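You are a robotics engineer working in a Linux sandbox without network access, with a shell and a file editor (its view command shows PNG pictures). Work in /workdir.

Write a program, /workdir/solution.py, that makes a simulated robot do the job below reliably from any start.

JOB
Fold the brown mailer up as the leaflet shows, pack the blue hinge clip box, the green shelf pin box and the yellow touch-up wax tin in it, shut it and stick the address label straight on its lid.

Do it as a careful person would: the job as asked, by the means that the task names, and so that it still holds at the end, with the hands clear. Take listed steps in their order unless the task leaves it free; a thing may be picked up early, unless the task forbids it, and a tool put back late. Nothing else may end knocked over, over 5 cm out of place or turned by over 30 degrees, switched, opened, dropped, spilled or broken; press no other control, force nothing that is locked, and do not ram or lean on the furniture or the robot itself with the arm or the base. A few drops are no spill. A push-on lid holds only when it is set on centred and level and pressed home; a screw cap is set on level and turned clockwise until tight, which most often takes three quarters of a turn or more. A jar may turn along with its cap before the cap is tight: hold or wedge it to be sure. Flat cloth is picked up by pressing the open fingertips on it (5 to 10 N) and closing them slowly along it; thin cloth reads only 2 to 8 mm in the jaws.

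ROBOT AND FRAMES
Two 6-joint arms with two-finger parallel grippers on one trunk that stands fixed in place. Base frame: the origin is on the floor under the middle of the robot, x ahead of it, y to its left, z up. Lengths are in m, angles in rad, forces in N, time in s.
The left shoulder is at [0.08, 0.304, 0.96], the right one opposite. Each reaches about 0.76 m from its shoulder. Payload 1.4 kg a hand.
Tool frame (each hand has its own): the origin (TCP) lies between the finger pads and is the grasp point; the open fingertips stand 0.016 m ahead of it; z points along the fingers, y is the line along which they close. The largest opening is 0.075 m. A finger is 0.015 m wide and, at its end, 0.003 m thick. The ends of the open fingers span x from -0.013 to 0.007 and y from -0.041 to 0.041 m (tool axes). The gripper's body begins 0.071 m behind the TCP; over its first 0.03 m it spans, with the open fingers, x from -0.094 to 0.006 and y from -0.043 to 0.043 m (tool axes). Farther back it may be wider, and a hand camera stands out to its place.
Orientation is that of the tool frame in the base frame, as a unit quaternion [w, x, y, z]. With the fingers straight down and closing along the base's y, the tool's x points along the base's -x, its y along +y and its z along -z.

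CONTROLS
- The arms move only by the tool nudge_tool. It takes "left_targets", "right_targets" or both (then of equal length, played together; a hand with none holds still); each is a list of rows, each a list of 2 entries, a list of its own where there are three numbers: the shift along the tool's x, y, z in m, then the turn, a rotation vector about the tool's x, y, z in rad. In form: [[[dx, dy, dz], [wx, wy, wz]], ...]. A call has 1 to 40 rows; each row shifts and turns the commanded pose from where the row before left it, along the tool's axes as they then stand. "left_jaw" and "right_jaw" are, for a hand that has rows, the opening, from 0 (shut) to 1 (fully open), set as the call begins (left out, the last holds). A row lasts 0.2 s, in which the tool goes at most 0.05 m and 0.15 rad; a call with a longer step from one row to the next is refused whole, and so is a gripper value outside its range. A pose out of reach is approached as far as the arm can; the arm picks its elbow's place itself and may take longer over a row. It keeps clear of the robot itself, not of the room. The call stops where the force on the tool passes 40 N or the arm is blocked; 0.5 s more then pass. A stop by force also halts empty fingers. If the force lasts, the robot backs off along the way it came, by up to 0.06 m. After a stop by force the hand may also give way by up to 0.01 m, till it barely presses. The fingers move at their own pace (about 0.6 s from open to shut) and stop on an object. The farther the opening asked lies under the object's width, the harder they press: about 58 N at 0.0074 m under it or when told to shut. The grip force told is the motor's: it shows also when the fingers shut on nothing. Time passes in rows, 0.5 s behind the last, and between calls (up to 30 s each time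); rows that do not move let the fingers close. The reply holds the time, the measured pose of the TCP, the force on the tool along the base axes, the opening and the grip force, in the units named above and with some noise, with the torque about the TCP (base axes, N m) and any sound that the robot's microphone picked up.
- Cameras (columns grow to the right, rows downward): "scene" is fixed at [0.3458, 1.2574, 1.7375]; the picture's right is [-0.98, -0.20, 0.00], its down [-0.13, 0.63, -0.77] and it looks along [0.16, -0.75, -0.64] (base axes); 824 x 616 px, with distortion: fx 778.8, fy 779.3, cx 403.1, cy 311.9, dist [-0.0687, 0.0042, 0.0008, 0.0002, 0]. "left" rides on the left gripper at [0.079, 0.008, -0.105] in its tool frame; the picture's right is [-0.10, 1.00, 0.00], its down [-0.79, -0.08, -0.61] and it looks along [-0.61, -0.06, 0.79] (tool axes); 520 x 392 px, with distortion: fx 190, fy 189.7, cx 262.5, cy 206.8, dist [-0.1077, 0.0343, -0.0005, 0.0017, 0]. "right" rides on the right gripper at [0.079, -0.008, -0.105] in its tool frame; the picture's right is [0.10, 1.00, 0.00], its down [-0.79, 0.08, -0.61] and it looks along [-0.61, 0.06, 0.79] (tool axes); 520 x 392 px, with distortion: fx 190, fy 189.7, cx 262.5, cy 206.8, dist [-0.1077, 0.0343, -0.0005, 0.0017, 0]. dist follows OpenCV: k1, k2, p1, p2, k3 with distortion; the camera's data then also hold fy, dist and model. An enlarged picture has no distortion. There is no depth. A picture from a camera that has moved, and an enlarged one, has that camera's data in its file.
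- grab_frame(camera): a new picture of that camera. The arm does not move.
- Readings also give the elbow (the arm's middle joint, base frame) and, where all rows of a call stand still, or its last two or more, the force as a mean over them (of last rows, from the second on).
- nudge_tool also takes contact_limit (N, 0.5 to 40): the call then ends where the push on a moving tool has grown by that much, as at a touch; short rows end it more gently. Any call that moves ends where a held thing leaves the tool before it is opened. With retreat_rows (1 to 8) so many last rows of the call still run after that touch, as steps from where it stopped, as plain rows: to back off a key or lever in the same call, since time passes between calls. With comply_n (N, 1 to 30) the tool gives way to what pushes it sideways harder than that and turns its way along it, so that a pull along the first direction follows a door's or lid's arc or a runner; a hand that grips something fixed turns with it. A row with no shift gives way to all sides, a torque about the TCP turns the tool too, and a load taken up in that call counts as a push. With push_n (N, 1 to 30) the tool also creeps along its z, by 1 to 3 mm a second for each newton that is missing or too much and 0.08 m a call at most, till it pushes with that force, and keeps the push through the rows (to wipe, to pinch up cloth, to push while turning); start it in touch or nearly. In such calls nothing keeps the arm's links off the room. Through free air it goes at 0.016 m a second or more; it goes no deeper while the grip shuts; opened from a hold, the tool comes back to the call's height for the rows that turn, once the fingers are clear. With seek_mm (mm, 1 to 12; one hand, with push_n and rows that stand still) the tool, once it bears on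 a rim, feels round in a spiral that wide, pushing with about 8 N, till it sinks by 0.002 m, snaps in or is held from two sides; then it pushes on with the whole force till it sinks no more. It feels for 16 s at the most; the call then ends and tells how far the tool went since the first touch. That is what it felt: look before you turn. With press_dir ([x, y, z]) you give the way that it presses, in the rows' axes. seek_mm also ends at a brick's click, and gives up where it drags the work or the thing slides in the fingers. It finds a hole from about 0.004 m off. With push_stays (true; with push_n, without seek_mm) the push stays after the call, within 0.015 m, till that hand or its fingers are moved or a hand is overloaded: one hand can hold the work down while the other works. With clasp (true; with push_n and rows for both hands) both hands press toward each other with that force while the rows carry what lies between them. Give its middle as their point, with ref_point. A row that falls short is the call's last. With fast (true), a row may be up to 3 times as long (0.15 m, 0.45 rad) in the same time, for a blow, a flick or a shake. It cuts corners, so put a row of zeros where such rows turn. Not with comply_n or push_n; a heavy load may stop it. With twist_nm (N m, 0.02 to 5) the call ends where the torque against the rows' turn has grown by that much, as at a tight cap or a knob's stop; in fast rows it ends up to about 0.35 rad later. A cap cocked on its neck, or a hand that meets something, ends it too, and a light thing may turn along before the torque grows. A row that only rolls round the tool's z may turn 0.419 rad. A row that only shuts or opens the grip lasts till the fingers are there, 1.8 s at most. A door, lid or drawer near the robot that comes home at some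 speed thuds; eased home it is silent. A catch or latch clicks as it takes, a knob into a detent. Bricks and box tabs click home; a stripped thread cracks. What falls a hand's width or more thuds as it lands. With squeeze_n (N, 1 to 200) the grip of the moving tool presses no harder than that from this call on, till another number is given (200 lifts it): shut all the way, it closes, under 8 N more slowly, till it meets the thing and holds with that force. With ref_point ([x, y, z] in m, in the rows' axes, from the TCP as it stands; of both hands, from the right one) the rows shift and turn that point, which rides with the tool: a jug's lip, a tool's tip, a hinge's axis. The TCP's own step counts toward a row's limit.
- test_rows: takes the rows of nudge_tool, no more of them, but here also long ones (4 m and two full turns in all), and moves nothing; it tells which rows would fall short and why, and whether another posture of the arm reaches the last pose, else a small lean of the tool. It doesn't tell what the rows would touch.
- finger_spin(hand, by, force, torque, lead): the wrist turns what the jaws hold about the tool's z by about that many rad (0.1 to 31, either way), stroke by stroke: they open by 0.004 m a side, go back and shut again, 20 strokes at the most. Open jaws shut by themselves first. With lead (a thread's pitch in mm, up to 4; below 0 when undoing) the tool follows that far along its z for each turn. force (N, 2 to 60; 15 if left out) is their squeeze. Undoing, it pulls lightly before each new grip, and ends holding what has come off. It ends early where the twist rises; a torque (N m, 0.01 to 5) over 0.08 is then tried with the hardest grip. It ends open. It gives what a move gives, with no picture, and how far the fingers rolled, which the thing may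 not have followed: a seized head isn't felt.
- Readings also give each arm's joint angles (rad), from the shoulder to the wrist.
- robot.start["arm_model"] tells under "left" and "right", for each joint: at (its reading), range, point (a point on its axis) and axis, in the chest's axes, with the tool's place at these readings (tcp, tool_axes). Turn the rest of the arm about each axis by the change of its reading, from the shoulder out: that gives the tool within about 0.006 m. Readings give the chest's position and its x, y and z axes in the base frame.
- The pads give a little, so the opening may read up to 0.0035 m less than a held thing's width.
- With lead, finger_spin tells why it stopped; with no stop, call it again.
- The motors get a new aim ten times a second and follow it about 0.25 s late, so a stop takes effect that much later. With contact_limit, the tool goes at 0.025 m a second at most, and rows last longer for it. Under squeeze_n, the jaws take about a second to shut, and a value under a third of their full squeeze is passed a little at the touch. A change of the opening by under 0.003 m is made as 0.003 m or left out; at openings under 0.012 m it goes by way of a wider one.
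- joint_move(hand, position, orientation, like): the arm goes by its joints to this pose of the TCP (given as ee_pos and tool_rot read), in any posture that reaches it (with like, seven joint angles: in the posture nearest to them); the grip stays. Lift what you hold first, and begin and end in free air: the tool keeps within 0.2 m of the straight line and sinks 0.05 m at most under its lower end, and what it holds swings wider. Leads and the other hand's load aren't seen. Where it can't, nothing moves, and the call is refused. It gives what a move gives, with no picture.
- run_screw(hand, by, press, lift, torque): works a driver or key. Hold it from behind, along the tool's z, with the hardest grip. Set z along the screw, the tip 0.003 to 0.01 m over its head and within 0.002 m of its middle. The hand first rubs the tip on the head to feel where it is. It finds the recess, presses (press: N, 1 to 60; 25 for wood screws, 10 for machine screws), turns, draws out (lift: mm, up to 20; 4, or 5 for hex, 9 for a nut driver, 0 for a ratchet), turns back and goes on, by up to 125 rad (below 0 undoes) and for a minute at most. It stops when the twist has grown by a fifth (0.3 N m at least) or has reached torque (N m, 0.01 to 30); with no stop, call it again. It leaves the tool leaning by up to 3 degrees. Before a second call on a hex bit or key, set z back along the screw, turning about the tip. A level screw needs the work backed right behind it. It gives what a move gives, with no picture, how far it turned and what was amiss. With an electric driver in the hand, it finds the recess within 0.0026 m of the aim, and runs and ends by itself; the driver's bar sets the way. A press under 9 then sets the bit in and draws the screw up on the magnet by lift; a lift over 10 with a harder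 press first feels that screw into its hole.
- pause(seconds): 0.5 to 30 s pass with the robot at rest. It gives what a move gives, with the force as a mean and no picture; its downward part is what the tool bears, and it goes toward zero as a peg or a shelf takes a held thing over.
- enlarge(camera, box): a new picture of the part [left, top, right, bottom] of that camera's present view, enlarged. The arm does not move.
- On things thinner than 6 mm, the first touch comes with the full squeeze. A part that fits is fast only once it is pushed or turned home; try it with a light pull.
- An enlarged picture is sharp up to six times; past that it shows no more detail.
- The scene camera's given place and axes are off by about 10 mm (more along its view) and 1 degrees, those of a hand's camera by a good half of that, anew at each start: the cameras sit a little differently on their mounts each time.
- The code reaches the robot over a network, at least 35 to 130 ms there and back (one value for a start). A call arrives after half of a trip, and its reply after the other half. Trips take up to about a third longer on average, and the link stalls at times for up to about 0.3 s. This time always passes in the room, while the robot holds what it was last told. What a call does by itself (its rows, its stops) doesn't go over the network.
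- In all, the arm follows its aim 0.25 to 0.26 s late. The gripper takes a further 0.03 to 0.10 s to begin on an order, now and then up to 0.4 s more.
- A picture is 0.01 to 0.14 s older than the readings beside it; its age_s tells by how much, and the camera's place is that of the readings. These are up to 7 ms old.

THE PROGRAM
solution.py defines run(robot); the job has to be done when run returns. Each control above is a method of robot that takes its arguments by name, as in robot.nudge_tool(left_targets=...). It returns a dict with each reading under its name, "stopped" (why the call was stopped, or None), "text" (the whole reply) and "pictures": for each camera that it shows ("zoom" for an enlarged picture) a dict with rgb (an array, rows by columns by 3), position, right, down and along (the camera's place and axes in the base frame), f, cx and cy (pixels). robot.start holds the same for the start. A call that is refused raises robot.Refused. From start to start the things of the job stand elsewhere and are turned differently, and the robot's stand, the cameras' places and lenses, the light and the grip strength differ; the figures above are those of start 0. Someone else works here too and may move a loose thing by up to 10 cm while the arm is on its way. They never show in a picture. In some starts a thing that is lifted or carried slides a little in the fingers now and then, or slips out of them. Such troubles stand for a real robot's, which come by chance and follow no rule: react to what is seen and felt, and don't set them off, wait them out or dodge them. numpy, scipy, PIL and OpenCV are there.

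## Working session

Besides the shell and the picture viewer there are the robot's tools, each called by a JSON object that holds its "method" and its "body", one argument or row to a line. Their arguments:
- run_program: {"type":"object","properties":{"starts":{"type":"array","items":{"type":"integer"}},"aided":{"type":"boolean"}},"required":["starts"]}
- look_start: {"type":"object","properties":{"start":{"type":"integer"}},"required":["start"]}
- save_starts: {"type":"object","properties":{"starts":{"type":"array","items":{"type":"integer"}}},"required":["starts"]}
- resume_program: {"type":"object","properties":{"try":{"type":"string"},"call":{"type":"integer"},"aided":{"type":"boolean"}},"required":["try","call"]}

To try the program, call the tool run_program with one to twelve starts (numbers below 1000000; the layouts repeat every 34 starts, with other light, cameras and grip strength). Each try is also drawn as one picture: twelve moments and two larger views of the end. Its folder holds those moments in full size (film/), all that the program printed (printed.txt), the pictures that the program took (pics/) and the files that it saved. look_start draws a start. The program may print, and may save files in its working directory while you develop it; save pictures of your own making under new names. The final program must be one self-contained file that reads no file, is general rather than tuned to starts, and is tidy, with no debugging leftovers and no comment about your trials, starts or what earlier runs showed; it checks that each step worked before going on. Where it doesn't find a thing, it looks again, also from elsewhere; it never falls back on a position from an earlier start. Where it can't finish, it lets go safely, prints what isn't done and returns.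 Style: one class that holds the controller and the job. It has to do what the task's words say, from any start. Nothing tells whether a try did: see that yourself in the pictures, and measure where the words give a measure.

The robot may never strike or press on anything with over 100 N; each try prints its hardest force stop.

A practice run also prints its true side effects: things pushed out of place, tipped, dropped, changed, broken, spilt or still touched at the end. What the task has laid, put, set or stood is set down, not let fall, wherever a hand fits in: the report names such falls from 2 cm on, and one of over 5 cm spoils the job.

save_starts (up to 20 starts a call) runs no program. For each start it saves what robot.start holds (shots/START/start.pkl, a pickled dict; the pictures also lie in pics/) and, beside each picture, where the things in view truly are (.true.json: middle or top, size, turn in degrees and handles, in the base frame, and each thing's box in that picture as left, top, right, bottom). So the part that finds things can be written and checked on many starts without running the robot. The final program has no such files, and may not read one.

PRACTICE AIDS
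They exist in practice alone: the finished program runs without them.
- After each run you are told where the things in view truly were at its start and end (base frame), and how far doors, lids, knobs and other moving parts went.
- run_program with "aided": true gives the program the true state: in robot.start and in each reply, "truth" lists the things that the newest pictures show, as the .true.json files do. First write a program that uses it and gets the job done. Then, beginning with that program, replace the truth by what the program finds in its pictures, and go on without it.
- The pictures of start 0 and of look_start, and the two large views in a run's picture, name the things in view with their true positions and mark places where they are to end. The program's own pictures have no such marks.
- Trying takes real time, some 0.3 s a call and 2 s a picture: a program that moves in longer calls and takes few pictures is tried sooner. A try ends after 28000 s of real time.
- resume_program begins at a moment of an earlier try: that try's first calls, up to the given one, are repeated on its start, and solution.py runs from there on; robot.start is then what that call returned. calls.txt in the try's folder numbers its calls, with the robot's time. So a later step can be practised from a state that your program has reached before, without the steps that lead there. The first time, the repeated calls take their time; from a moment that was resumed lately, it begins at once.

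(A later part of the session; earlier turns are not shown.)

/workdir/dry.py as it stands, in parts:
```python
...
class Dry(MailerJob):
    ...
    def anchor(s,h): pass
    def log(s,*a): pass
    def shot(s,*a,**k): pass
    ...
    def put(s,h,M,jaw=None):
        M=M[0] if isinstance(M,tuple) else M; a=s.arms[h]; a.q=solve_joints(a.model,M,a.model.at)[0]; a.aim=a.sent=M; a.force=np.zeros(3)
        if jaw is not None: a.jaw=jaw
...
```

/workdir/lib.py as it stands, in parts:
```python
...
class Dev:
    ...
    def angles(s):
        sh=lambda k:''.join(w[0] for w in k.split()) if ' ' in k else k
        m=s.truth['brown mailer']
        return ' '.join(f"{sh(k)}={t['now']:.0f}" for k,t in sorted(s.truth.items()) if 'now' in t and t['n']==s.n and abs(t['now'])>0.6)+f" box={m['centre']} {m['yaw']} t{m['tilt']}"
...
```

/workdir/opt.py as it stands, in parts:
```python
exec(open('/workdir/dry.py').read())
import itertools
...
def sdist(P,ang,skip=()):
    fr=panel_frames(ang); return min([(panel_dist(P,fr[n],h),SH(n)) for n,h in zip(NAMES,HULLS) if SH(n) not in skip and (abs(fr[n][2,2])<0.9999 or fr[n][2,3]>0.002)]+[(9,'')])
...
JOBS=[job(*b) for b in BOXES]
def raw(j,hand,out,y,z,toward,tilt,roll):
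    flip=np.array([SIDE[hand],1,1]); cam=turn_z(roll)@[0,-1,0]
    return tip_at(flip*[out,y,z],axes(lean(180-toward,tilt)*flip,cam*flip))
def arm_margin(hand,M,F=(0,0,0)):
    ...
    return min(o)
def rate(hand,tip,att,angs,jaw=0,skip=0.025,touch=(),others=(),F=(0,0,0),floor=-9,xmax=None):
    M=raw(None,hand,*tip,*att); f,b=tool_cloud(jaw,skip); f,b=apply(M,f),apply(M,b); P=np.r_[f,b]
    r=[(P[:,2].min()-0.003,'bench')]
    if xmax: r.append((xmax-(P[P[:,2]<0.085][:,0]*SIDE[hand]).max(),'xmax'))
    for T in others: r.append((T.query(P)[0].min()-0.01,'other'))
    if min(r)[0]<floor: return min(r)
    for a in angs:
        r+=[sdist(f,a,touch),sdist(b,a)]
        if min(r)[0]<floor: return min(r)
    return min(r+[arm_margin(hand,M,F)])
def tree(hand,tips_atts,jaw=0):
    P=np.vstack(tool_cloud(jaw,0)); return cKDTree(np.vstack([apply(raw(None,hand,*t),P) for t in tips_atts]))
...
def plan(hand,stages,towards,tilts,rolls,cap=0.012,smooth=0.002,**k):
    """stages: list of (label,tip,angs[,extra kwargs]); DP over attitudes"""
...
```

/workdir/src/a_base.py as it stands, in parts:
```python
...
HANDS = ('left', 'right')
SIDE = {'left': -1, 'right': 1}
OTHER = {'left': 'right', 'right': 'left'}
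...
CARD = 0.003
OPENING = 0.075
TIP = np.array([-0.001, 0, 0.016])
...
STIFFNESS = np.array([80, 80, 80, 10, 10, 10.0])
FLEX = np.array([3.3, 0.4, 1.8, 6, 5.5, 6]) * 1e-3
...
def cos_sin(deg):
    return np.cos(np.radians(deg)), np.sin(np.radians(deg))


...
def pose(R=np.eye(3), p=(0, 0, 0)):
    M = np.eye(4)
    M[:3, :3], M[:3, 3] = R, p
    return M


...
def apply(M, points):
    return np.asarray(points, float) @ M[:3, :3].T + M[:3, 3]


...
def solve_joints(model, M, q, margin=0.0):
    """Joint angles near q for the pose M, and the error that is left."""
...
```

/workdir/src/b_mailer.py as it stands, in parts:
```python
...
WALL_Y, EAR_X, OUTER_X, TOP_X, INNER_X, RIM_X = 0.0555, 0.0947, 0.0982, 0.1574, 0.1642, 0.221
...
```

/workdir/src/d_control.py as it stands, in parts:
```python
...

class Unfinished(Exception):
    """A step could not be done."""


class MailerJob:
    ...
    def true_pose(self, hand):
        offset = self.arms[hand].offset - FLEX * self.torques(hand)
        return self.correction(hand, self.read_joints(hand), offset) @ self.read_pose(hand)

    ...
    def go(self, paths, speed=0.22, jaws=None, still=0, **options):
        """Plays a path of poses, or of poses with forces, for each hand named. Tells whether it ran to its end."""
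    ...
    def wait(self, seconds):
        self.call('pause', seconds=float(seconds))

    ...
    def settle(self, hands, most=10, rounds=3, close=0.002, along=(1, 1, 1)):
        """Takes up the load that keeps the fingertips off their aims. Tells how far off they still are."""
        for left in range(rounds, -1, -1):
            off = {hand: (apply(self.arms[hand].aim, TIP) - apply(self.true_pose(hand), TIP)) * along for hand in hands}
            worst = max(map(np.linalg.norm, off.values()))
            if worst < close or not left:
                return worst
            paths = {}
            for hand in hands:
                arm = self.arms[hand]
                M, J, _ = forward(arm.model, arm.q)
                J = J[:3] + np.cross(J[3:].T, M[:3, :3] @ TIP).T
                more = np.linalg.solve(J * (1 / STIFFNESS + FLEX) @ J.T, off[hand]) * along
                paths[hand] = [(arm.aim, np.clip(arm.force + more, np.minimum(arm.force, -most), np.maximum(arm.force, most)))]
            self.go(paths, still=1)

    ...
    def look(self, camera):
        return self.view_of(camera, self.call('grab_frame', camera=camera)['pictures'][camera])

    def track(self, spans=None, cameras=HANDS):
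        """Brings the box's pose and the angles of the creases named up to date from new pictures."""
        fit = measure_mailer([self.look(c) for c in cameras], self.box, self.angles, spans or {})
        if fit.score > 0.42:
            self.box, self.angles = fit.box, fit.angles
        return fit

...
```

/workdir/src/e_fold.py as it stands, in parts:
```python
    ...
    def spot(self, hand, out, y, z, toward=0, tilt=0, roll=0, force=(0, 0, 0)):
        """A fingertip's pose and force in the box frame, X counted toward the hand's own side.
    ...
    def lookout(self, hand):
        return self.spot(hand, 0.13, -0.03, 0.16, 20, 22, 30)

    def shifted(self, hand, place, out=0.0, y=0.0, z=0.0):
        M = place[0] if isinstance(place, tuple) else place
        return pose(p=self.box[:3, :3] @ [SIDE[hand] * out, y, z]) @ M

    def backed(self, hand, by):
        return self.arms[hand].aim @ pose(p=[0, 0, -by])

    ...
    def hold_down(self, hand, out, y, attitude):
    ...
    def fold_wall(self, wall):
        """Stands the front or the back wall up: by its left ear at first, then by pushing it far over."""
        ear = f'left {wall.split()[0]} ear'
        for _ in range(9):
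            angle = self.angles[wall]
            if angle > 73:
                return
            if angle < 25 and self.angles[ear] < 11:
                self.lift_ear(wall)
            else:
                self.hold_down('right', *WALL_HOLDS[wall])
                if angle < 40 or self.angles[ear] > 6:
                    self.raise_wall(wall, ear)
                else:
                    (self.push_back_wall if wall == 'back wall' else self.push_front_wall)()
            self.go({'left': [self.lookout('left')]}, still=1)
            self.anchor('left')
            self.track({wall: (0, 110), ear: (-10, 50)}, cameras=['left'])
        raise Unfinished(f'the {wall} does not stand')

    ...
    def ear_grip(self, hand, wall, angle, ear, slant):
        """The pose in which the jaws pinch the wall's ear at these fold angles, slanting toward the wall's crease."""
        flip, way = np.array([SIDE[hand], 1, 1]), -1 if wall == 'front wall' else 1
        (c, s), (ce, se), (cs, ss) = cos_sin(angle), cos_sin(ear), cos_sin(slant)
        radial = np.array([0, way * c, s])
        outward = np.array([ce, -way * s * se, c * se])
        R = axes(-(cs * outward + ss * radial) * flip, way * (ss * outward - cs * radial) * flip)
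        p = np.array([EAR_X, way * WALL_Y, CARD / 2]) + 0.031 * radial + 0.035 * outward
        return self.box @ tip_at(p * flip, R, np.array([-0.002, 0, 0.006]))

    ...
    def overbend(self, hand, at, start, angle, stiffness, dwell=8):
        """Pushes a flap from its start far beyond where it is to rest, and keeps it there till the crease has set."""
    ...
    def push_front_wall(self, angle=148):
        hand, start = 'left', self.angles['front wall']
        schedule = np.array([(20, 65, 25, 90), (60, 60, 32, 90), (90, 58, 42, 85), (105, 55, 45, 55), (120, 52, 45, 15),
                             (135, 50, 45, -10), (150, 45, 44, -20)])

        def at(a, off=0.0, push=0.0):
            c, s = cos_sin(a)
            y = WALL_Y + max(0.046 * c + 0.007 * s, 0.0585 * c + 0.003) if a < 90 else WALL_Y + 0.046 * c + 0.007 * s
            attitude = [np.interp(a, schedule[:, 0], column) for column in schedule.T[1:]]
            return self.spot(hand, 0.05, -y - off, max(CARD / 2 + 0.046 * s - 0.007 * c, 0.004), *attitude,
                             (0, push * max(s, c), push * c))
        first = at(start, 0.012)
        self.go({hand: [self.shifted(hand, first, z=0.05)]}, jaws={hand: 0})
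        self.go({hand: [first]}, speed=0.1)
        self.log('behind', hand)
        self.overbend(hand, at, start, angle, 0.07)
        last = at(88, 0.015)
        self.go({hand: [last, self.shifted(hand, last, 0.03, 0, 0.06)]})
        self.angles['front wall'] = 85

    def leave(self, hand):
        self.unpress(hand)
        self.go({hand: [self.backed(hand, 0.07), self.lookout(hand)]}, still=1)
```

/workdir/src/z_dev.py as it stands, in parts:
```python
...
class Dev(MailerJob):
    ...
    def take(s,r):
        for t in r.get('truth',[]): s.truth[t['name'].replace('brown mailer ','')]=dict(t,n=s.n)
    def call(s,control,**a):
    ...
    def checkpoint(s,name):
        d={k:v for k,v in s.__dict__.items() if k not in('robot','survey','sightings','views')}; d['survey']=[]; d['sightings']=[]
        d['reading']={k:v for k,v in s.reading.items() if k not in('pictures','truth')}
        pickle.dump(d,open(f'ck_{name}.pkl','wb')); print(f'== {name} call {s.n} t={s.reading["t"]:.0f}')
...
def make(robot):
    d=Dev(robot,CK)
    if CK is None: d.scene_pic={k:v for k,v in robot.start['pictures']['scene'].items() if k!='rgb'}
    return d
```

```bash
cd /workdir && python3 - <<'E'
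s=open('src/e_fold.py').read()
a=s.index("    def leave(self, hand)")
s=s[:a]+'''    def push_ear(self, hand, end, angle):
        """Sweeps an ear in with a fingertip low on its outer face, where the push hardly bends the wall."""
        name, way = f'{hand} {end} ear', 1 if end == 'back' else -1
        start = self.angles[name]

        def at(a, push=0.0):
            c, s = cos_sin(a)
            return self.spot(hand, EAR_X + 0.036 * c + 0.007 * s, way * (WALL_Y + 0.001 - 0.036 * s + 0.007 * c), 0.014,
                             *scheduled(EAR_PUSH[end], a), (-push * s, -way * push * c, 0))
        first = at(start - 20)
        before = self.shifted(hand, first, 0.05 if way > 0 else 0.01)
        self.go({hand: [self.shifted(hand, before, z=0.08), before]}, jaws={hand: 0})
        self.go({hand: [first]}, speed=0.08)
        self.overbend(hand, at, start, angle, 0.035)
        self.go({hand: [at(72)]}, speed=0.08)
        self.go({hand: [self.backed(hand, 0.06), self.shifted(hand, self.backed(hand, 0.06), z=0.05)]})
        self.angles[name] = 0.6 * angle

    def fold_ears(self, hand):
        for end in ('back', 'front'):
            name, angle = f'{hand} {end} ear', 143
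            for _ in range(4):
                if self.angles[name] > 77:
                    break
                self.hold_down(OTHER[hand], 0.045, 0, (10, 23, 88))
                self.push_ear(hand, end, angle)
                self.go({hand: [self.lookout(hand)]}, still=1)
                self.track({name: (-10, 120)}, cameras=[hand])
                angle += 6
            else:
                raise Unfinished(f'the {name} does not stay in')
        self.leave(OTHER[hand])

'''+s[a:]
s=s.replace("""        schedule = np.array([(20, 65, 25, 90), (60, 60, 32, 90), (90, 58, 42, 85), (105, 55, 45, 55), (120, 52, 45, 15),
                             (135, 50, 45, -10), (150, 45, 44, -20)])
""","").replace("            attitude = [np.interp(a, schedule[:, 0], column) for column in schedule.T[1:]]\n","").replace("0.004), *attitude,\n                             (0, push * max(s, c), push * c))","0.004),\n                             *scheduled(FRONT_PUSH, a), (0, push * max(s, c), push * c))")
open('src/e_fold.py','w').write(s)
s=open('src/d_control.py').read()
s=s.replace('''

class Unfinished''','''
# The pushing finger's attitude (toward, tilt, roll) by the angle of the flap that it pushes.
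FRONT_PUSH = ((20, 65, 25, 90), (60, 60, 32, 90), (90, 58, 42, 85), (105, 55, 45, 55), (120, 52, 45, 15),
              (135, 50, 45, -10), (150, 45, 44, -20))
EAR_PUSH = {'front': ((60, 40, 36, -76), (90, 20, 26, -76), (120, 0, 26, -76), (150, -20, 32, -76)),
            'back': ((30, -20, 56, 50), (60, 0, 56, 25), (90, 20, 56, 0), (120, 40, 56, -25), (150, 40, 50, -45))}


def scheduled(table, at):
    first, *others = np.transpose(table)
    return [np.interp(at, first, column) for column in others]


class Unfinished''',1)
open('src/d_control.py','w').write(s)
s=open('src/z_dev.py').read()
s=s.replace("t['name'].replace('brown mailer ','')","t['name'].replace('brown mailer ','').replace('lid wing','wing')")
open('src/z_dev.py','w').write(s)
E
cat > t1.py <<'E'
exec(open('/workdir/dry.py').read())
for b in((0.4,0,-90),(0.4,0.13,-77)):
  D=Dry(*b,{'front wall':86,'back wall':83},thr=0.002,quiet=True); print(b)
  for h in HANDS: D.put(h,D.lookout(h),0)
  for h in HANDS:
    for e in('back','front'):
      print(h,e); D.hold_down(OTHER[h], 0.045, 0, (10, 23, 88)); n=D.n; w=1 if e=='back' else -1; nm=f'{h} {e} ear'
      def fn(t):
        o,y=abs(t[h][0])-EAR_X,WALL_Y+0.001-w*t[h][1]; a=np.degrees(np.arctan2(y,o))+11
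        return {nm:0 if D.n<=n+2 else max(a,0) if D.n<=n+5 else max(a,86) if D.n<n+8 else 86}
      D.angle_fn=fn; D.push_ear(h,e,143); D.angle_fn=None; D.go({h:[D.lookout(h)]})
    D.leave(OTHER[h])
E
python3 t1.py
cat > e2.py <<'E'
def run(robot):
    d=make(robot); d.look('left')
    d.fold_ears('left'); d.checkpoint('lears'); d.fold_ears('right'); d.track({f'{h} {e} ear':(0,120) for h in HANDS for e in('front','back')}); d.checkpoint('ears')
E
./mk e2.py 48 front
```

```text
(0.4, 0, -90)
left back
 3 rows10 l[-176 75 14] lIK:-44 llim3:1
 5 rows6 l[-124 35 14] ltip-lbe:-1 lfin-lbe:1
 6 rows8 l[-98 20 14] ltip-lbe:1
left front
14 rows5 l[-124 -35 14] ltip-lfe:1
15 rows4 l[-98 -20 14] ltip-lfe:-1
16 rows4 l[-70 -29 14] ltip-lfe:-1
17 rows4 l[-97 -20 14] ltip-lfe:-1
18 rows2 l[-112 -24 14] ltip-lfe:-1
right back
26 rows10 r[176 75 14] rIK:-44 rlim3:1
28 rows6 r[124 35 14] rtip-rbe:-1 rfin-rbe:1
29 rows8 r[98 20 14] rtip-rbe:1
right front
37 rows5 r[124 -35 14] rtip-rfe:1
38 rows4 r[98 -20 14] rtip-rfe:-1
39 rows4 r[70 -29 14] rtip-rfe:-1
40 rows4 r[97 -20 14] rtip-rfe:-1
41 rows2 r[112 -24 14] rtip-rfe:-1
(0.4, 0.13, -77)
left back
 3 rows9 l[-176 75 14] lIK:-28 llim3:1
 5 rows6 l[-124 35 14] ltip-lbe:-1 lfin-lbe:2
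 6 rows8 l[-98 20 14] ltip-lbe:1
left front
14 rows5 l[-124 -35 14] ltip-lfe:1
15 rows4 l[-98 -20 14] ltip-lfe:-1
16 rows4 l[-70 -29 14] ltip-lfe:-1
17 rows4 l[-97 -20 14] ltip-lfe:-1
18 rows2 l[-112 -24 14] ltip-lfe:-1
right back
26 rows9 r[176 75 14] rcam-bench:-21
27 rows4 r[126 75 14] rcam-bench:-21
28 rows8 r[124 35 14] rtip-rbe:-1 rfin-rbe:-1 rcam-bench:-16
29 rows8 r[98 20 14] rtip-rbe:1
right front
37 rows5 r[124 -35 14] rtip-rfe:1
38 rows4 r[98 -20 14] rtip-rfe:-1
39 rows4 r[70 -29 14] rtip-rfe:-1
40 rows4 r[97 -20 14] rtip-rfe:-1
41 rows2 r[112 -24 14] rtip-rfe:-1
resume 048_start32 call 138
```

```bash
cd /workdir && python3 - <<'E'
s=open('opt.py').read()
s=s.replace("floor=-9,xmax=None):","floor=-9,xmax=None,low=None,both=False,raised=0):")
s=s.replace("        r+=[sdist(f,a,touch),sdist(b,a)]\n","        r+=[sdist(f,a,touch),sdist(b,a)]\n        if low: r.append(sdist(f[f[:,2]>low],a))\n")
s=s.replace("    return min(r+[arm_margin(hand,M,F)])","    if both: r.append(arm_margin(OTHER[hand],raw(None,OTHER[hand],*tip,*att),F))\n    if raised and min(r)[0]>floor: r+=[arm_margin(h,pose(p=[0,0,raised])@raw(None,h,*tip,*att)) for h in (HANDS if both else [hand])]\n    return min(r+[arm_margin(hand,M,F)])")
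open('opt.py','w').write(s)
E
cat > t5.py <<'E'
exec(open('/workdir/opt.py').read())
import sys
def eartip(way,a,r=0.036,z=0.014,d=0.007):
    c,s=cos_sin(a); return (EAR_X+r*c+d*s, way*(WALL_Y+0.001-r*s+d*c), z)
hand='left'; hold=tree('right',[(0.045,0.0,0.005,10,23,88)])
way,name,other,oa={'0':(-1,'front','back',88),'1':(1,'back','front',0)}[sys.argv[1]]
st=[(a,eartip(way,a),[{'front wall':86,'back wall':83,f'left {name} ear':max(a,0),f'left {other} ear':oa}],dict(raised=0.06 if a<0 else 0)) for a in (-20,0,30,60,90,120,150)]
print(name,oa); plan(hand,st,(-15,0,15,30,45,60),(12,24,34,42,50),(-76,-50,-25,0,25,50),others=[hold],cap=0.008,both=True,xmax=0.275,low=0.032,touch=('l'+name[0]+'e',))
E
python3 t5.py 0 > /tmp/o1 2>&1 & python3 t5.py 1 > /tmp/o2 2>&1; wait; cat /tmp/o1 /tmp/o2
```

```text
front 88
-20 (45, 34, -76) 8q2 | 0 (45, 34, -76) 4lfe | 30 (45, 34, -76) 7xmax | 60 (30, 34, -76) 11lfe | 90 (15, 34, -76) 12bench | 120 (0, 34, -76) 10bench | 150 (-15, 34, -76) 7lbe
back 0
-20 (15, 50, -25) 1lbe | 0 (60, 50, -50) 3lbe | 30 (0, 42, -25) 4lbe | 60 (15, 42, -25) 8lbe | 90 (30, 50, -50) 13bench | 120 (30, 50, -50) 13bench | 150 (30, 50, -50) 5lw
```

```bash
cd /workdir && python3 - <<'E'
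s=open('src/d_control.py').read()
a=s.index("EAR_PUSH = "); b=s.index("\n\ndef scheduled")
s=s[:a]+'''EAR_PUSH = {'front': ((30, 45, 34, -76), (150, -15, 34, -76)),
            'back': ((0, 5, 48, -15), (60, 15, 45, -25), (90, 30, 50, -48), (150, 33, 50, -48))}
'''+s[b:]
open('src/d_control.py','w').write(s)
E
python3 t1.py | grep -vE "^[0-9 ]+rows[0-9]+ [lr]\[[-0-9 ]+\]( [lr](tip|fin)-[lr][bf]e:-?[0-9])+$"; ./mk e2.py 48 front
```

```text
(0.4, 0, -90)
left back
left front
right back
right front
(0.4, 0.13, -77)
left back
left front
right back
right front
resume 048_start32 call 138
```

{"method": "resume_program", "body": {
  "try": "048_start32",
  "call": 138,
  "aided": true
}}

```text
start 32: the program crashed; ended at 355 s after 56 calls; force stops 0; side effects: sp box is still touched; picture: runs/049_start32/film.png
truly, at the start (base frame, m): brown mailer middle [0.418, -0.009, 0.741], turned -96.0 degrees; blue hinge clip box middle [0.505, 0.387, 0.749], turned 174.0 degrees; brown mailer inside top [0.422, -0.01, 0.743], turned -96.0 degrees; green shelf pin box middle [0.487, 0.286, 0.748], turned 15.0 degrees; yellow touch-up wax tin middle [0.572, 0.26, 0.748], turned -102.0 degrees; address label middle [0.525, -0.321, 0.815], turned -111.0 degrees; brown mailer left front ear middle [0.347, 0.118, 0.741], turned to -0.0 degrees (shut 90.0, open 0.0); brown mailer left inner wall middle [0.438, 0.183, 0.741], turned to 0.0 degrees (shut 90.0, open 0.0); brown mailer left wall top middle [0.434, 0.151, 0.741], turned to 0.0 degrees (shut 90.0, open 0.0); brown mailer right inner wall middle [0.399, -0.202, 0.741], turned to 0.0 degrees (shut 90.0, open 0.0); brown mailer left outer wall middle [0.431, 0.118, 0.741], turned to -0.0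 degrees (shut 90.0, open 0.0); label feeder middle [0.565, -0.336, 0.777], turned -111.0 degrees; brown mailer right wall top middle [0.403, -0.17, 0.741], turned to 0.0 degrees (shut 90.0, open 0.0); brown mailer right front ear middle [0.323, -0.12, 0.741], turned to -0.0 degrees (shut 90.0, open 0.0); brown mailer front wall middle [0.334, -0.001, 0.741], turned to 0.0 degrees (shut 90.0, open 0.0); brown mailer left back ear middle [0.513, 0.101, 0.741], turned to 0.0 degrees (shut 90.0, open 0.0)
truly, at the end (base frame, m): brown mailer middle [0.405, -0.001, 0.741], turned -93.0 degrees; blue hinge clip box middle [0.505, 0.387, 0.749], turned 174.0 degrees; brown mailer inside top [0.409, -0.001, 0.743], turned -93.0 degrees; green shelf pin box middle [0.494, 0.284, 0.748], turned 13.0 degrees; yellow touch-up wax tin middle [0.572, 0.26, 0.748], turned -102.0 degrees; address label middle [0.525, -0.321, 0.815], turned -111.0 degrees; brown mailer right outer wall middle [0.399, -0.129, 0.741], turned to 0.0 degrees (shut 90.0, open 0.0); brown mailer front wall middle [0.348, 0.002, 0.771], turned to 85.2 degrees (shut 90.0, open 0.0); brown mailer right front ear middle [0.338, -0.117, 0.769], turned to -7.9 degrees (shut 90.0, open 0.0); brown mailer back wall middle [0.485, -0.005, 0.759], turned to 35.9 degrees (shut 90.0, open 0.0); brown mailer right back ear middle [0.478, -0.124, 0.757], turned to -3.0 degrees (shut 90.0, open 0.0); brown mailer right wall top middle [0.397, -0.162, 0.742], turned to 0.4 degrees (shut 90.0, open 0.0); brown mailer right inner wall middle [0.395, -0.194, 0.742], turned to 0.0 degrees (shut 90.0, open 0.0); brown mailer left front ear middle [0.353, 0.121, 0.769], turned to -2.3 degrees (shut 90.0, open 0.0); brown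 mailer lid middle [0.553, -0.009, 0.807], turned to -0.7 degrees (shut 90.0, open 0.0); brown mailer right lid wing middle [0.548, -0.117, 0.807], turned to 0.0 degrees (shut 90.0, open 0.0)
truly, parts that move: brown mailer left front ear turns from 90 (shut) to 0 (open) degrees: -0 at the start, -20.4 to 41.8 on the way, -2.3 at the end; brown mailer left inner wall turns from 90 (shut) to 0 (open) degrees: 0 at the start, -0.1 to 0 on the way, -0.1 at the end; brown mailer left wall top turns from 90 (shut) to 0 (open) degrees: 0 at the start, 0 to 0.4 on the way, 0.4 at the end; brown mailer right inner wall turns from 90 (shut) to 0 (open) degrees: 0 at the start, 0 to 0 on the way, 0 at the end; brown mailer left outer wall turns from 90 (shut) to 0 (open) degrees: -0 at the start, -0 to 0.1 on the way, 0 at the end; brown mailer right wall top turns from 90 (shut) to 0 (open) degrees: 0 at the start, 0 to 0.4 on the way, 0.4 at the end; brown mailer right front ear turns from 90 (shut) to 0 (open) degrees: -0 at the start, -19.7 to 1.4 on the way, -7.9 at the end; brown mailer front wall turns from 90 (shut) to 0 (open) degrees: 0 at the start, 0 to 143.3 on the way, 85.2 at the end
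 lbe:69 | bw=70 fw=85 lfe=-2 rbe=-5 rfe=-8 dbox[-4 0 1]
158 push 96 l tip[-98 20 14] err[1 -0 -0] F[1 1 -1] bw=70 fw=85 lbe=86 lfe=-2 rbe=-5 rfe=-8 dbox[-4 0 1]
159 push 122 l tip[-78 24 17] err[3 2 3] F[1 1 -0] bw=62 fw=85 lbe=110 lfe=-2 rbe=-5 rfe=-8 dbox[-4 0 1]
160 push 149 l tip[-66 33 14] err[1 1 0] F[1 2 0] bw=55 fw=85 lbe=132 lfe=-2 rbe=-5 rfe=-8 dbox[-4 0 1]
160 settled l tip[-66 33 14] err[1 1 0] F[1 2 0] bw=55 fw=85 lbe=132 lfe=-2 rbe=-5 rfe=-8 dbox[-4 0 1]
161 dwelt l tip[-66 34 14] err[1 2 0] F[1 2 0] bw=54 fw=85 lbe=133 lfe=-2 rbe=-5 rfe=-8 dbox[-4 0 1]
166 track 0.54 n250 lbe:68 | bw=62 fw=85 lfe=-2 rbe=-5 rfe=-8 dbox[-4 -0 0]
169 push 97 l tip[-95 18 14] err[3 -2 -0] F[1 0 -0] bw=62 fw=85 lbe=79 lfe=-2 rbe=-5 rfe=-8 dbox[-4 -0 0]
170 push 126 l tip[-75 21 15] err[4 -2 1] F[1 1 -0] bw=56 fw=85 lbe=101 lfe=-2 rbe=-5 rfe=-8 dbox[-4 -0 0]
171 push 155 l tip[-63 32 13] err[2 -3 -1] F[0 2 0] bw=44 fw=85 lbe=125 lfe=-2 rbe=-5 rfe=-8 dbox[-4 -0 0]
174 settled l tip[-62 33 13] err[3 -1 -1] F[-3 1 3] bw=41 fw=85 lbe=126 lfe=-2 rbe=-4 rfe=-8 dbox[-4 -0 0]
175 dwelt l tip[-62 34 13] err[3 -1 -1] F[-3 1 3] bw=41 fw=85 lbe=126 lfe=-2 rbe=-4 rfe=-8 dbox[-4 -0 0]
180 track 0.52 n249 lbe:27 | bw=55 fw=85 lfe=-2 rbe=-4 rfe=-8 dbox[-5 -0 1]
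183 push 71 l tip[-107 19 14] err[6 -6 0] F[-0 -0 0] bw=55 fw=85 lbe=77 lfe=-2 rbe=-4 rfe=-8 dbox[-5 -0 1]
184 push 116 l tip[-79 19 17] err[6 -2 3] F[0 1 0] bw=52 fw=85 lbe=90 lfe=-2 rbe=-4 rfe=-8 dbox[-5 -0 1]
185 push 161 l tip[-60 36 14] err[3 -3 -0] F[0 2 -0] bw=30 fw=85 lbe=122 lfe=-2 rbe=-3 rfe=-8 dbox[-5 -0 1]
188 settled l tip[-60 38 14] err[3 -0 0] F[-2 2 1] bw=26 fw=85 lbe=122 lfe=-2 rbe=-2 rfe=-8 dbox[-5 -0 1]
189 dwelt l tip[-61 39 14] err[2 1 0] F[-2 2 1] bw=24 fw=85 lbe=122 lfe=-2 rbe=-2 rfe=-8 dbox[-5 -0 1]
194 track 0.52 n250 lbe:26 | bw=36 fw=85 lfe=-2 rbe=-3 rfe=-8 dbox[-4 0 1]
Traceback (most recent call last):
  File "solution.py", line 1060, in run
    d.fold_ears('left'); d.checkpoint('lears'); d.fold_ears('right'); d.track({f'{h} {e} ear':(0,120) for h in HANDS for e in('front','back')}); d.checkpoint('ears')
    ~~~~~~~~~~~^^^^^^^^
  File "solution.py", line 988, in fold_ears
    raise Unfinished(f'the {name} does not stay in')
<run_path>.Unfinished: the left back ear does not stay in
```

```bash
cd /workdir && head -8 runs/049_start32/printed.txt; grep -E "push|dwelt|settled" runs/047_start32/printed.txt | sed -n 1,7p
```

```text
144 push 46 l tip[-123 34 14] err[2 -2 -0] F[1 -1 -0] bw=83 fw=85 lbe=49 lfe=-2 rbe=-5 rfe=-8 dbox[-3 0 0]
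145 push 95 l tip[-93 19 17] err[6 -1 3] F[1 0 0] bw=82 fw=85 lbe=95 lfe=-2 rbe=-5 rfe=-8 dbox[-3 0 0]
146 push 143 l tip[-69 36 18] err[1 7 4] F[1 1 -1] bw=74 fw=85 lbe=138 lfe=-2 lw=-7 rbe=-5 rfe=-8 dbox[-3 0 0]
149 settled l tip[-69 31 14] err[1 2 0] F[-2 -2 1] bw=74 fw=85 lbe=132 lfe=-2 rbe=-5 rfe=-8 dbox[-3 0 0]
150 dwelt l tip[-69 31 14] err[1 2 0] F[-2 -2 1] bw=74 fw=85 lbe=132 lfe=-2 rbe=-5 rfe=-8 dbox[-3 0 0]
155 track 0.56 n253 lbe:69 | bw=70 fw=85 lfe=-2 rbe=-5 rfe=-8 dbox[-4 0 1]
158 push 96 l tip[-98 20 14] err[1 -0 -0] F[1 1 -1] bw=70 fw=85 lbe=86 lfe=-2 rbe=-5 rfe=-8 dbox[-4 0 1]
159 push 122 l tip[-78 24 17] err[3 2 3] F[1 1 -0] bw=62 fw=85 lbe=110 lfe=-2 rbe=-5 rfe=-8 dbox[-4 0 1]
 68 dwelt l tip[-120 63 32] err[2 5 6] F[2 -0 -8] bw=100 lbe=-9 llw=-18 rfe=2 dbox[-1 4 -1] tilt2
 76 push 84 l tip[-86 70 39] err[-6 3 -8] F[1 -4 0] bw=84 lbe=4 llw=-8 dbox[-4 0 1]
 77 push 116 l tip[-75 42 44] err[-1 0 -2] F[0 -4 -2] bw=120 llw=-7 dbox[-4 0 1]
 78 push 148 l tip[-72 29 35] err[-2 9 3] F[0 -4 -5] bw=137 lbe=-5 llw=-7 dbox[-4 0 1]
 81 settled l tip[-70 27 34] err[0 6 2] F[1 -7 -6] bw=142 lbe=-17 llw=-7 dbox[-4 0 1]
 82 dwelt l tip[-69 25 34] err[1 5 2] F[1 -7 -6] bw=142 lbe=-18 llw=-7 lid=-2 dbox[-4 0 1]
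114 dwelt l tip[-124 -62 19] err[-2 -6 -7] F[-1 -0 3] bw=82 fw=98 lfe=-9 rbe=-5 dbox[-3 -0 1]
```

```bash
cd /workdir
cat > t4.py <<'E'
exec(open('/workdir/opt.py').read())
for y in (0.047,-0.047):
 for att in itertools.product((-10,0,10),(25,45),(-76,-83,-90)):
  o=[]
  for h in HANDS:
    for j in JOBS:
      m=j.arms[h].model; w=[]
      for tip in ((0.075,y,0.02),(0.125,y+0.04*np.sign(y),0.02)):
        q,e=solve_joints(m,j.box@raw(None,h,*tip,*att),np.radians([-SIDE[h]*-20,35,115,0,65,0])); mg=np.minimum(q-m.limits[:,0],m.limits[:,1]-q); w.append(np.degrees(mg[5]) if e<1e-3 else -e*300)
      o.append(round(min(w)))
  print(y,att,o)
E
python3 t4.py
```

```text
0.047 (-10, 25, -76) [27, 34, 27, -3]
0.047 (-10, 25, -83) [19, 27, 19, -1]
0.047 (-10, 25, -90) [11, 19, 11, 9]
0.047 (-10, 45, -76) [35, 45, 35, -6]
0.047 (-10, 45, -83) [25, 36, 25, -3]
0.047 (-10, 45, -90) [15, 26, 15, -1]
0.047 (0, 25, -76) [26, 34, 26, 24]
0.047 (0, 25, -83) [19, 26, 19, 17]
0.047 (0, 25, -90) [11, 19, 11, 9]
0.047 (0, 45, -76) [34, 45, 34, 30]
0.047 (0, 45, -83) [25, 36, 25, 20]
0.047 (0, 45, -90) [14, 26, 15, 10]
0.047 (10, 25, -76) [26, 33, 26, 24]
0.047 (10, 25, -83) [18, 26, 18, 16]
0.047 (10, 25, -90) [10, 18, 10, 8]
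0.047 (10, 45, -76) [33, 44, 33, 29]
0.047 (10, 45, -83) [24, 35, 24, 20]
0.047 (10, 45, -90) [14, 26, 14, 10]
-0.047 (-10, 25, -76) [22, 31, 22, 21]
-0.047 (-10, 25, -83) [14, 23, 14, 13]
-0.047 (-10, 25, -90) [6, 15, 6, 5]
-0.047 (-10, 45, -76) [31, 44, 31, 26]
-0.047 (-10, 45, -83) [21, 35, 21, 16]
-0.047 (-10, 45, -90) [11, 25, 11, 6]
-0.047 (0, 25, -76) [22, 31, 22, 20]
-0.047 (0, 25, -83) [14, 23, 14, 12]
-0.047 (0, 25, -90) [6, 15, 6, 4]
-0.047 (0, 45, -76) [30, 44, 30, 26]
-0.047 (0, 45, -83) [21, 35, 21, 16]
-0.047 (0, 45, -90) [10, 25, 10, 6]
-0.047 (10, 25, -76) [21, 30, 21, 20]
-0.047 (10, 25, -83) [13, 22, 13, 12]
-0.047 (10, 25, -90) [5, 14, 5, 4]
-0.047 (10, 45, -76) [29, 43, 29, 25]
-0.047 (10, 45, -83) [20, 34, 20, 16]
-0.047 (10, 45, -90) [10, 25, 10, 6]
```

```bash
cd /workdir && python3 - <<'E'
s=open('src/d_control.py').read()
a=s.index("EAR_PUSH = "); b=s.index("\n\ndef scheduled")
s=s[:a]+s[b:]
s=s.replace('''Tells how far off they still are."""
''','''Tells how far off they still are."""
        counted = self.box[:3, :3] * along @ self.box[:3, :3].T
''').replace("off = {hand: (apply(self.arms[hand].aim, TIP) - apply(self.true_pose(hand), TIP)) * along for hand in hands}","off = {hand: counted @ (apply(self.arms[hand].aim, TIP) - apply(self.true_pose(hand), TIP)) for hand in hands}").replace("more = np.linalg.solve(J * (1 / STIFFNESS + FLEX) @ J.T, off[hand]) * along","more = counted @ np.linalg.solve(J * (1 / STIFFNESS + FLEX) @ J.T, off[hand])")
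open('src/d_control.py','w').write(s)
s=open('src/e_fold.py').read()
a=s.index("    def push_ear"); b=s.index("    def fold_ears")
s=s[:a]+'''    def push_ear(self, hand, end, angle):
        """Slides the parted jaws in astride the wall: one finger backs the wall, the other bends the ear over."""
        name, way, opening = f'{hand} {end} ear', 1 if end == 'back' else -1, 0.021
        c, s = cos_sin(angle - 90)
        deepest = EAR_X + 0.005 - ((opening - CARD / 2) * s - CARD / 2) / c

        def at(out, behind=0.0, z=0.02, push=0.0):
            return self.spot(hand, out, way * (WALL_Y + CARD / 2 - opening / 2 + behind), z, 0, 45, -87, (-push, 0, 0))
        behind = 0.045 if self.angles[name] < 50 else 0
        self.go({hand: [at(0.165, behind, 0.1), at(0.165, behind, 0.03)]}, jaws={hand: opening / OPENING})
        self.go({hand: [at(0.135, behind), at(0.128, behind / 4), at(0.118, push=1.5), at(0.1, push=3)]}, speed=0.06)
        self.log('in', hand)
        self.go({hand: [at(deepest, push=3.5)]}, speed=0.04, still=1)
        self.log('deep', hand)
        self.settle([hand], 7, along=(1, 0, 0))
        self.wait(8)
        self.log('dwelt', hand)
        self.go({hand: [at(0.1), at(0.13), at(0.16, z=0.06), at(0.16, z=0.12)]}, speed=0.1)
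        self.angles[name] = 0.6 * angle

'''+s[b:]
s=s.replace("self.track({name: (-10, 120)}, cameras=[hand])","self.track({name: (-10, 120), f'{end} wall': (50, 100)}, cameras=[hand])")
open('src/e_fold.py','w').write(s)
E
cat > t1.py <<'E'
exec(open('/workdir/dry.py').read())
for b in((0.4,0,-90),(0.4,0.13,-77)):
  D=Dry(*b,{'front wall':88,'back wall':86},thr=0.006,quiet=True); print(b)
  for h in HANDS: D.put(h,D.lookout(h),0)
  for h in HANDS:
    for e in('back','front'):
      print(h,e); D.hold_down(OTHER[h], 0.045, 0, (10, 23, 88)); n=D.n; w=1 if e=='back' else -1; nm=f'{h} {e} ear'
      D.angle_fn=lambda t:{nm:0 if D.n<=n+1 else 150}; D.push_ear(h,e,143); D.angle_fn=None; D.go({h:[D.lookout(h)]})
    D.leave(OTHER[h])
E
python3 t1.py | head -40;  ./mk e2.py 48 front
```

```text
(0.4, 0, -90)
left back
 3 rows18 l[-165 92 30] lfin-bench:5
 4 rows10 l[-100 46 20] ltip-bw:-1 ltip-lbe:-1 lfin-bench:-5 lpal-bench:3
 5 rows4 l[-76 46 20] ltip-bw:-1 ltip-lbe:-1 lfin-bench:-5 lfin-bw:-1 lfin-lbe:-1 lfin-lw:5 lpal-bench:3 lpal-lw:4 lcam-lw:4
 6 rows10 l[-160 46 120] ltip-bw:-1 ltip-lbe:-1 lfin-bench:-5 lfin-bw:-0 lfin-lbe:-1 lpal-bench:3 lcam-lw:5
left front
 8 rows19 l[-165 -92 30] lfin-bench:5
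 9 rows10 l[-100 -47 20] ltip-fw:-0 ltip-lfe:-0 lfin-bench:-5 lpal-bench:3
10 rows4 l[-76 -47 20] ltip-fw:-1 ltip-lfe:-1 lfin-bench:-5 lfin-fw:-1 lfin-lfe:-1 lpal-bench:3
11 rows10 l[-160 -47 120] ltip-fw:-1 ltip-lfe:-1 lfin-bench:-5 lfin-fw:-1 lfin-lfe:-1 lpal-bench:3
right back
18 rows18 r[165 92 30] rfin-bench:5
19 rows10 r[100 47 20] rtip-bw:-1 rtip-rbe:-1 rfin-bench:-5 rpal-bench:3
20 rows4 r[76 47 20] rtip-bw:-1 rtip-rbe:-1 rfin-bench:-5 rfin-bw:-1 rfin-rbe:-1 rfin-rw:5 rpal-bench:3 rpal-rw:4 rcam-rw:4
21 rows10 r[160 47 120] rtip-bw:-1 rtip-rbe:-1 rfin-bench:-5 rfin-bw:-0 rfin-rbe:-1 rpal-bench:3 rcam-rw:5
right front
23 rows19 r[165 -91 30] rfin-bench:5
24 rows10 r[100 -47 20] rtip-fw:-0 rtip-rfe:-0 rfin-bench:-5 rpal-bench:3
25 rows4 r[76 -47 20] rtip-fw:-1 rtip-rfe:-1 rfin-bench:-5 rfin-fw:-1 rfin-rfe:-1 rpal-bench:3
26 rows10 r[160 -47 120] rtip-fw:-1 rtip-rfe:-1 rfin-bench:-5 rfin-fw:-1 rfin-rfe:-1 rpal-bench:3
(0.4, 0.13, -77)
left back
 3 rows18 l[-165 91 30] lfin-bench:5
 4 rows10 l[-100 46 20] ltip-bw:-1 ltip-lbe:-1 lfin-bench:-5 lpal-bench:3
 5 rows4 l[-76 46 20] ltip-bw:-1 ltip-lbe:-1 lfin-bench:-5 lfin-bw:-1 lfin-lbe:-1 lfin-lw:5 lpal-bench:3 lpal-lw:4 lcam-lw:4
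 6 rows10 l[-160 47 120] ltip-bw:-1 ltip-lbe:-1 lfin-bench:-5 lfin-bw:-0 lfin-lbe:-1 lpal-bench:3 lcam-lw:5
left front
 8 rows19 l[-165 -92 30] lfin-bench:5
 9 rows10 l[-100 -47 20] ltip-fw:-0 ltip-lfe:-0 lfin-bench:-5 lpal-bench:3
10 rows4 l[-76 -47 20] ltip-fw:-1 ltip-lfe:-1 lfin-bench:-5 lfin-fw:-1 lfin-lfe:-1 lpal-bench:3
11 rows10 l[-160 -47 120] ltip-fw:-1 ltip-lfe:-1 lfin-bench:-5 lfin-fw:-1 lfin-lfe:-1 lpal-bench:3
right back
18 rows18 r[165 91 30] rfin-bench:5
19 rows10 r[100 46 20] rtip-bw:-1 rtip-rbe:-1 rfin-bench:-5 rpal-bench:3
20 rows4 r[76 47 20] rtip-bw:-1 rtip-rbe:-1 rfin-bench:-5 rfin-bw:-1 rfin-rbe:-1 rfin-rw:5 rpal-bench:3 rpal-rw:4 rcam-rw:4
21 rows10 r[160 46 120] rtip-bw:-1 rtip-rbe:-1 rfin-bench:-5 rfin-bw:-0 rfin-rbe:-1 rpal-bench:3 rcam-rw:5
right front
23 rows19 r[165 -91 30] rfin-bench:5
24 rows10 r[100 -47 20] rtip-fw:-0 rtip-rfe:-0 rfin-bench:-5 rpal-bench:3
resume 048_start32 call 138
```

```bash
cd /workdir && python3 - <<'E'
s=open('src/e_fold.py').read()
s=s.replace("1 if end == 'back' else -1, 0.021","1 if end == 'back' else -1, 0.018")
s=s.replace("def at(out, behind=0.0, z=0.02, push=0.0):","def at(out, behind=0.0, z=0.026, push=0.0):").replace("z, 0, 45, -87, (-push, 0, 0))","z, 0, 44 if way > 0 else 38,\n                             -87, (-push, 0, 0))").replace("at(0.165, behind, 0.03)","at(0.165, behind, 0.035)")
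open('src/e_fold.py','w').write(s)
E
python3 t1.py | head -10;  ./mk e2.py 48 front
```

```text
(0.4, 0, -90)
left back
 4 rows10 l[-100 48 26] ltip-bw:-0 ltip-lbe:-1 lfin-bench:3
 5 rows4 l[-80 48 26] ltip-bw:-1 ltip-lbe:-1 lfin-bench:3 lfin-bw:-1 lfin-lbe:-1 lfin-lw:2 lpal-lw:3
 6 rows9 l[-160 48 120] ltip-bw:-0 ltip-lbe:-1 lfin-bench:3
left front
 9 rows10 l[-100 -48 26] ltip-fw:-1 ltip-lfe:-1
10 rows4 l[-80 -48 26] ltip-fw:-1 ltip-lfe:-1 lfin-fw:-1 lfin-lfe:-1
11 rows9 l[-160 -48 120] ltip-fw:-1 ltip-lfe:-1
right back
resume 048_start32 call 138
```

{"method": "resume_program", "body": {
  "try": "048_start32",
  "call": 138,
  "aided": true
}}

```text
start 32: the program crashed; ended at 372 s after 48 calls; force stops 0; side effects: sp box is still touched; picture: runs/050_start32/film.png
truly, at the start (base frame, m): brown mailer middle [0.418, -0.009, 0.741], turned -96.0 degrees; blue hinge clip box middle [0.505, 0.387, 0.749], turned 174.0 degrees; brown mailer inside top [0.422, -0.01, 0.743], turned -96.0 degrees; green shelf pin box middle [0.487, 0.286, 0.748], turned 15.0 degrees; yellow touch-up wax tin middle [0.572, 0.26, 0.748], turned -102.0 degrees; address label middle [0.525, -0.321, 0.815], turned -111.0 degrees; brown mailer left front ear middle [0.347, 0.118, 0.741], turned to -0.0 degrees (shut 90.0, open 0.0); brown mailer left inner wall middle [0.438, 0.183, 0.741], turned to 0.0 degrees (shut 90.0, open 0.0); brown mailer left wall top middle [0.434, 0.151, 0.741], turned to 0.0 degrees (shut 90.0, open 0.0); brown mailer right inner wall middle [0.399, -0.202, 0.741], turned to 0.0 degrees (shut 90.0, open 0.0); brown mailer left outer wall middle [0.431, 0.118, 0.741], turned to -0.0 degrees (shut 90.0, open 0.0); label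 feeder middle [0.565, -0.336, 0.777], turned -111.0 degrees; brown mailer right wall top middle [0.403, -0.17, 0.741], turned to 0.0 degrees (shut 90.0, open 0.0); brown mailer right front ear middle [0.323, -0.12, 0.741], turned to -0.0 degrees (shut 90.0, open 0.0); brown mailer front wall middle [0.334, -0.001, 0.741], turned to 0.0 degrees (shut 90.0, open 0.0); brown mailer left back ear middle [0.513, 0.101, 0.741], turned to 0.0 degrees (shut 90.0, open 0.0)
truly, at the end (base frame, m): brown mailer middle [0.409, -0.043, 0.741], turned -112.0 degrees; blue hinge clip box middle [0.505, 0.387, 0.749], turned 174.0 degrees; brown mailer inside top [0.413, -0.044, 0.743], turned -112.0 degrees; green shelf pin box middle [0.456, 0.266, 0.748], turned 5.0 degrees; yellow touch-up wax tin middle [0.572, 0.26, 0.748], turned -102.0 degrees; address label middle [0.525, -0.321, 0.815], turned -111.0 degrees; brown mailer front wall middle [0.355, -0.021, 0.771], turned to 84.8 degrees (shut 90.0, open 0.0); brown mailer right outer wall middle [0.362, -0.162, 0.742], turned to 0.0 degrees (shut 90.0, open 0.0); brown mailer back wall middle [0.464, -0.065, 0.771], turned to 83.1 degrees (shut 90.0, open 0.0); brown mailer right front ear middle [0.308, -0.13, 0.769], turned to -7.9 degrees (shut 90.0, open 0.0); brown mailer right back ear middle [0.422, -0.176, 0.769], turned to -5.2 degrees (shut 90.0, open 0.0); brown mailer right wall top middle [0.349, -0.192, 0.742], turned to 0.4 degrees (shut 90.0, open 0.0); brown mailer lid middle [0.474, -0.069, 0.854], turned to -1.0 degrees (shut 90.0, open 0.0); brown mailer right lid wing middle [0.434, -0.17, 0.854], turned to 0.0 degrees (shut 90.0, open 0.0); brown mailer right inner wall middle [0.337, -0.222,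 0.742], turned to 0.0 degrees (shut 90.0, open 0.0); brown mailer left lid wing middle [0.517, 0.031, 0.854], turned to -6.7 degrees (shut 90.0, open 0.0)
truly, parts that move: brown mailer left front ear turns from 90 (shut) to 0 (open) degrees: -0 at the start, -2.3 to -0 on the way, -2.3 at the end; brown mailer left inner wall turns from 90 (shut) to 0 (open) degrees: 0 at the start, -0.1 to 0 on the way, -0 at the end; brown mailer left wall top turns from 90 (shut) to 0 (open) degrees: 0 at the start, 0 to 0.4 on the way, 0.3 at the end; brown mailer right inner wall turns from 90 (shut) to 0 (open) degrees: 0 at the start, 0 to 0 on the way, 0 at the end; brown mailer left outer wall turns from 90 (shut) to 0 (open) degrees: -0 at the start, -0 to -0 on the way, 0 at the end; brown mailer right wall top turns from 90 (shut) to 0 (open) degrees: 0 at the start, 0 to 0.4 on the way, 0.4 at the end; brown mailer right front ear turns from 90 (shut) to 0 (open) degrees: -0 at the start, -7.9 to -0 on the way, -7.9 at the end; brown mailer front wall turns from 90 (shut) to 0 (open) degrees: 0 at the start, 0 to 85.2 on the way, 84.8 at the end
143 in l tip[-98 53 31] err[2 5 5] F[2 -1 -0] bw=85 fw=85 lbe=86 lw=-7 rbe=-5 rfe=-8 dbox[-3 0 0]
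144 deep l tip[-96 59 27] err[-16 11 1] F[9 -0 -3] bw=78 fw=85 lbe=95 lw=-7 rbe=-5 rfe=-8 dbox[-3 3 -1]
148 dwelt l tip[-91 62 28] err[-10 14 2] F[9 -2 -1] bw=86 fw=85 lbe=98 lw=-7 rbe=-5 rfe=-8 dbox[1 6 -3]
151 track 0.62 n236 lbe:55 bw:80 | bw=83 fw=85 lw=-7 rbe=-5 rfe=-8 dbox[-3 2 1]
153 in l tip[-99 51 33] err[1 3 7] F[3 0 -1] bw=83 fw=85 lbe=87 lw=-7 rbe=-5 rfe=-8 dbox[-4 3 1]
154 deep l tip[-95 64 28] err[-20 16 2] F[9 -1 -3] bw=78 fw=85 lbe=97 lw=-7 rbe=-5 rfe=-8 dbox[-2 6 -1]
158 dwelt l tip[-90 66 29] err[-15 18 3] F[11 -4 -2] bw=87 fw=85 lbe=99 lw=-7 rbe=-5 rfe=-8 dbox[3 8 -4]
161 track 0.63 n244 lbe:55 bw:81 | bw=83 fw=85 lw=-7 rbe=-5 rfe=-8 dbox[-5 2 1]
163 in l tip[-100 49 27] err[0 1 1] F[3 -0 -1] bw=83 fw=85 lbe=87 lw=-7 rbe=-5 rfe=-8 dbox[-4 2 0]
164 deep l tip[-94 66 27] err[-26 18 1] F[10 -1 -3] bw=82 fw=85 lbe=99 lw=-7 rbe=-5 rfe=-8 dbox[-1 7 -3]
168 dwelt l tip[-87 66 28] err[-19 18 2] F[12 -6 -2] bw=89 fw=85 lbe=101 lw=-7 rbe=-5 rfe=-8 dbox[6 7 -5]
171 track 0.62 n245 lbe:56 bw:81 | bw=83 fw=85 lw=-7 rbe=-5 rfe=-8 dbox[-4 2 1]
178 in l tip[-102 49 27] err[-2 1 1] F[4 -0 -1] bw=83 fw=85 lbe=88 lw=-7 rbe=-5 rfe=-8 dbox[-6 1 1]
179 deep l tip[-88 72 28] err[-31 24 2] F[10 -2 -3] bw=88 fw=85 lbe=103 lw=-7 rbe=-5 rfe=-8 dbox[2 10 -6]
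183 dwelt l tip[-74 65 30] err[-18 17 4] F[12 -7 -2] bw=91 fw=85 lbe=102 lw=-7 rbe=-5 rfe=-8 dbox[17 4 -7]
186 track 0.62 n247 lbe:45 bw:81 | bw=83 fw=85 lw=-7 rbe=-5 rfe=-8 dbox[-4 2 1]
Traceback (most recent call last):
  File "solution.py", line 1062, in run
    d.fold_ears('left'); d.checkpoint('lears'); d.fold_ears('right'); d.track({f'{h} {e} ear':(0,120) for h in HANDS for e in('front','back')}); d.checkpoint('ears')
    ~~~~~~~~~~~^^^^^^^^
  File "solution.py", line 990, in fold_ears
    raise Unfinished(f'the {name} does not stay in')
<run_path>.Unfinished: the left back ear does not stay in
```

```bash
cd /workdir && python3 - <<'E'
s=open('src/e_fold.py').read()
a=s.index("    def push_ear"); b=s.index("    def fold_ears")
s=s[:a]+'''    def squeeze_ear(self, hand, end, rows):
        """Slides the parted jaws in astride the wall, sweeping the ear along, and squeezes the ear flat to the wall."""
        name, way, opening = f'{hand} {end} ear', 1 if end == 'back' else -1, 0.038

        def at(out, y=WALL_Y + 0.004 - opening / 2, z=0.026, push=0.0):
            return self.spot(hand, out, way * y, z, 0, 44 if way > 0 else 38, -87, (-push, 0, 0))
        first = WALL_Y + 0.02 + opening / 2 if self.angles[name] < 40 else WALL_Y + 0.004 - opening / 2
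        self.go({hand: [at(0.17, first, 0.1), at(0.17, first, 0.035)]}, jaws={hand: opening / OPENING})
        self.go({hand: [at(0.137, first), at(0.133, 0.055), at(0.12, push=1), at(0.1, push=2), at(0.08, push=2.5)]},
                speed=0.06, still=1)
        self.settle([hand], 6, close=0.003)
        self.log('deep', hand)
        self.go({hand: [at(0.08, WALL_Y - 0.004, push=1.5)]}, speed=0.02, jaws={hand: 0}, still=rows, squeeze_n=15)
        self.log(f'shut {self.reading[hand + "_gripper_width"]}', hand)
        self.go({hand: [at(0.09), at(0.13), at(0.16, z=0.06), at(0.16, z=0.12)]}, speed=0.1, jaws={hand: opening / OPENING},
                squeeze_n=200)
        self.angles[name] = 86

'''+s[b:]
s=s.replace("name, angle = f'{hand} {end} ear', 143","name, rows = f'{hand} {end} ear', 6").replace("self.push_ear(hand, end, angle)","self.squeeze_ear(hand, end, rows)").replace("angle += 6","rows += 10")
open('src/e_fold.py','w').write(s)
E
sed -i 's/D.push_ear(h,e,143)/D.squeeze_ear(h,e,6)/' t1.py; sed -i 's/    def log(s,\*a): pass/    def log(s,*a): pass\n    def look(s,h): pass/' dry.py; python3 t1.py | head -12;  ./mk e2.py 48 front
```

```text
(0.4, 0, -90)
left back
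 3 rows18 l[-170 94 35] ltip-lw:4
 4 rows14 l[-80 41 26] ltip-bw:-1 ltip-lbe:-0 lfin-bench:2 lfin-bw:-1 lfin-lbe:-1 lfin-lw:2 lpal-lw:2
 5 rows9 l[-80 52 26] ltip-bw:-1 ltip-lbe:-1 lfin-bench:3 lfin-bw:-1 lfin-lbe:-1 lfin-lw:2 lpal-lw:2 lcam-lid:6 lcam-tf:5 lcam-lw:6
 6 rows9 l[-160 40 120] ltip-bw:-1 ltip-lbe:-0 lfin-bench:2 lfin-bw:-1 lfin-lbe:-1
left front
 9 rows14 l[-80 -41 26] ltip-fw:1 ltip-lfe:1 lfin-fw:1 lfin-lfe:1
10 rows9 l[-80 -52 26] ltip-fw:-1 ltip-lfe:-1 lfin-fw:-1 lfin-lfe:-1
11 rows9 l[-160 -41 120] ltip-fw:1 ltip-lfe:2 lfin-fw:2 lfin-lfe:2
right back
18 rows18 r[170 94 35] rtip-rw:4
resume 048_start32 call 138
```

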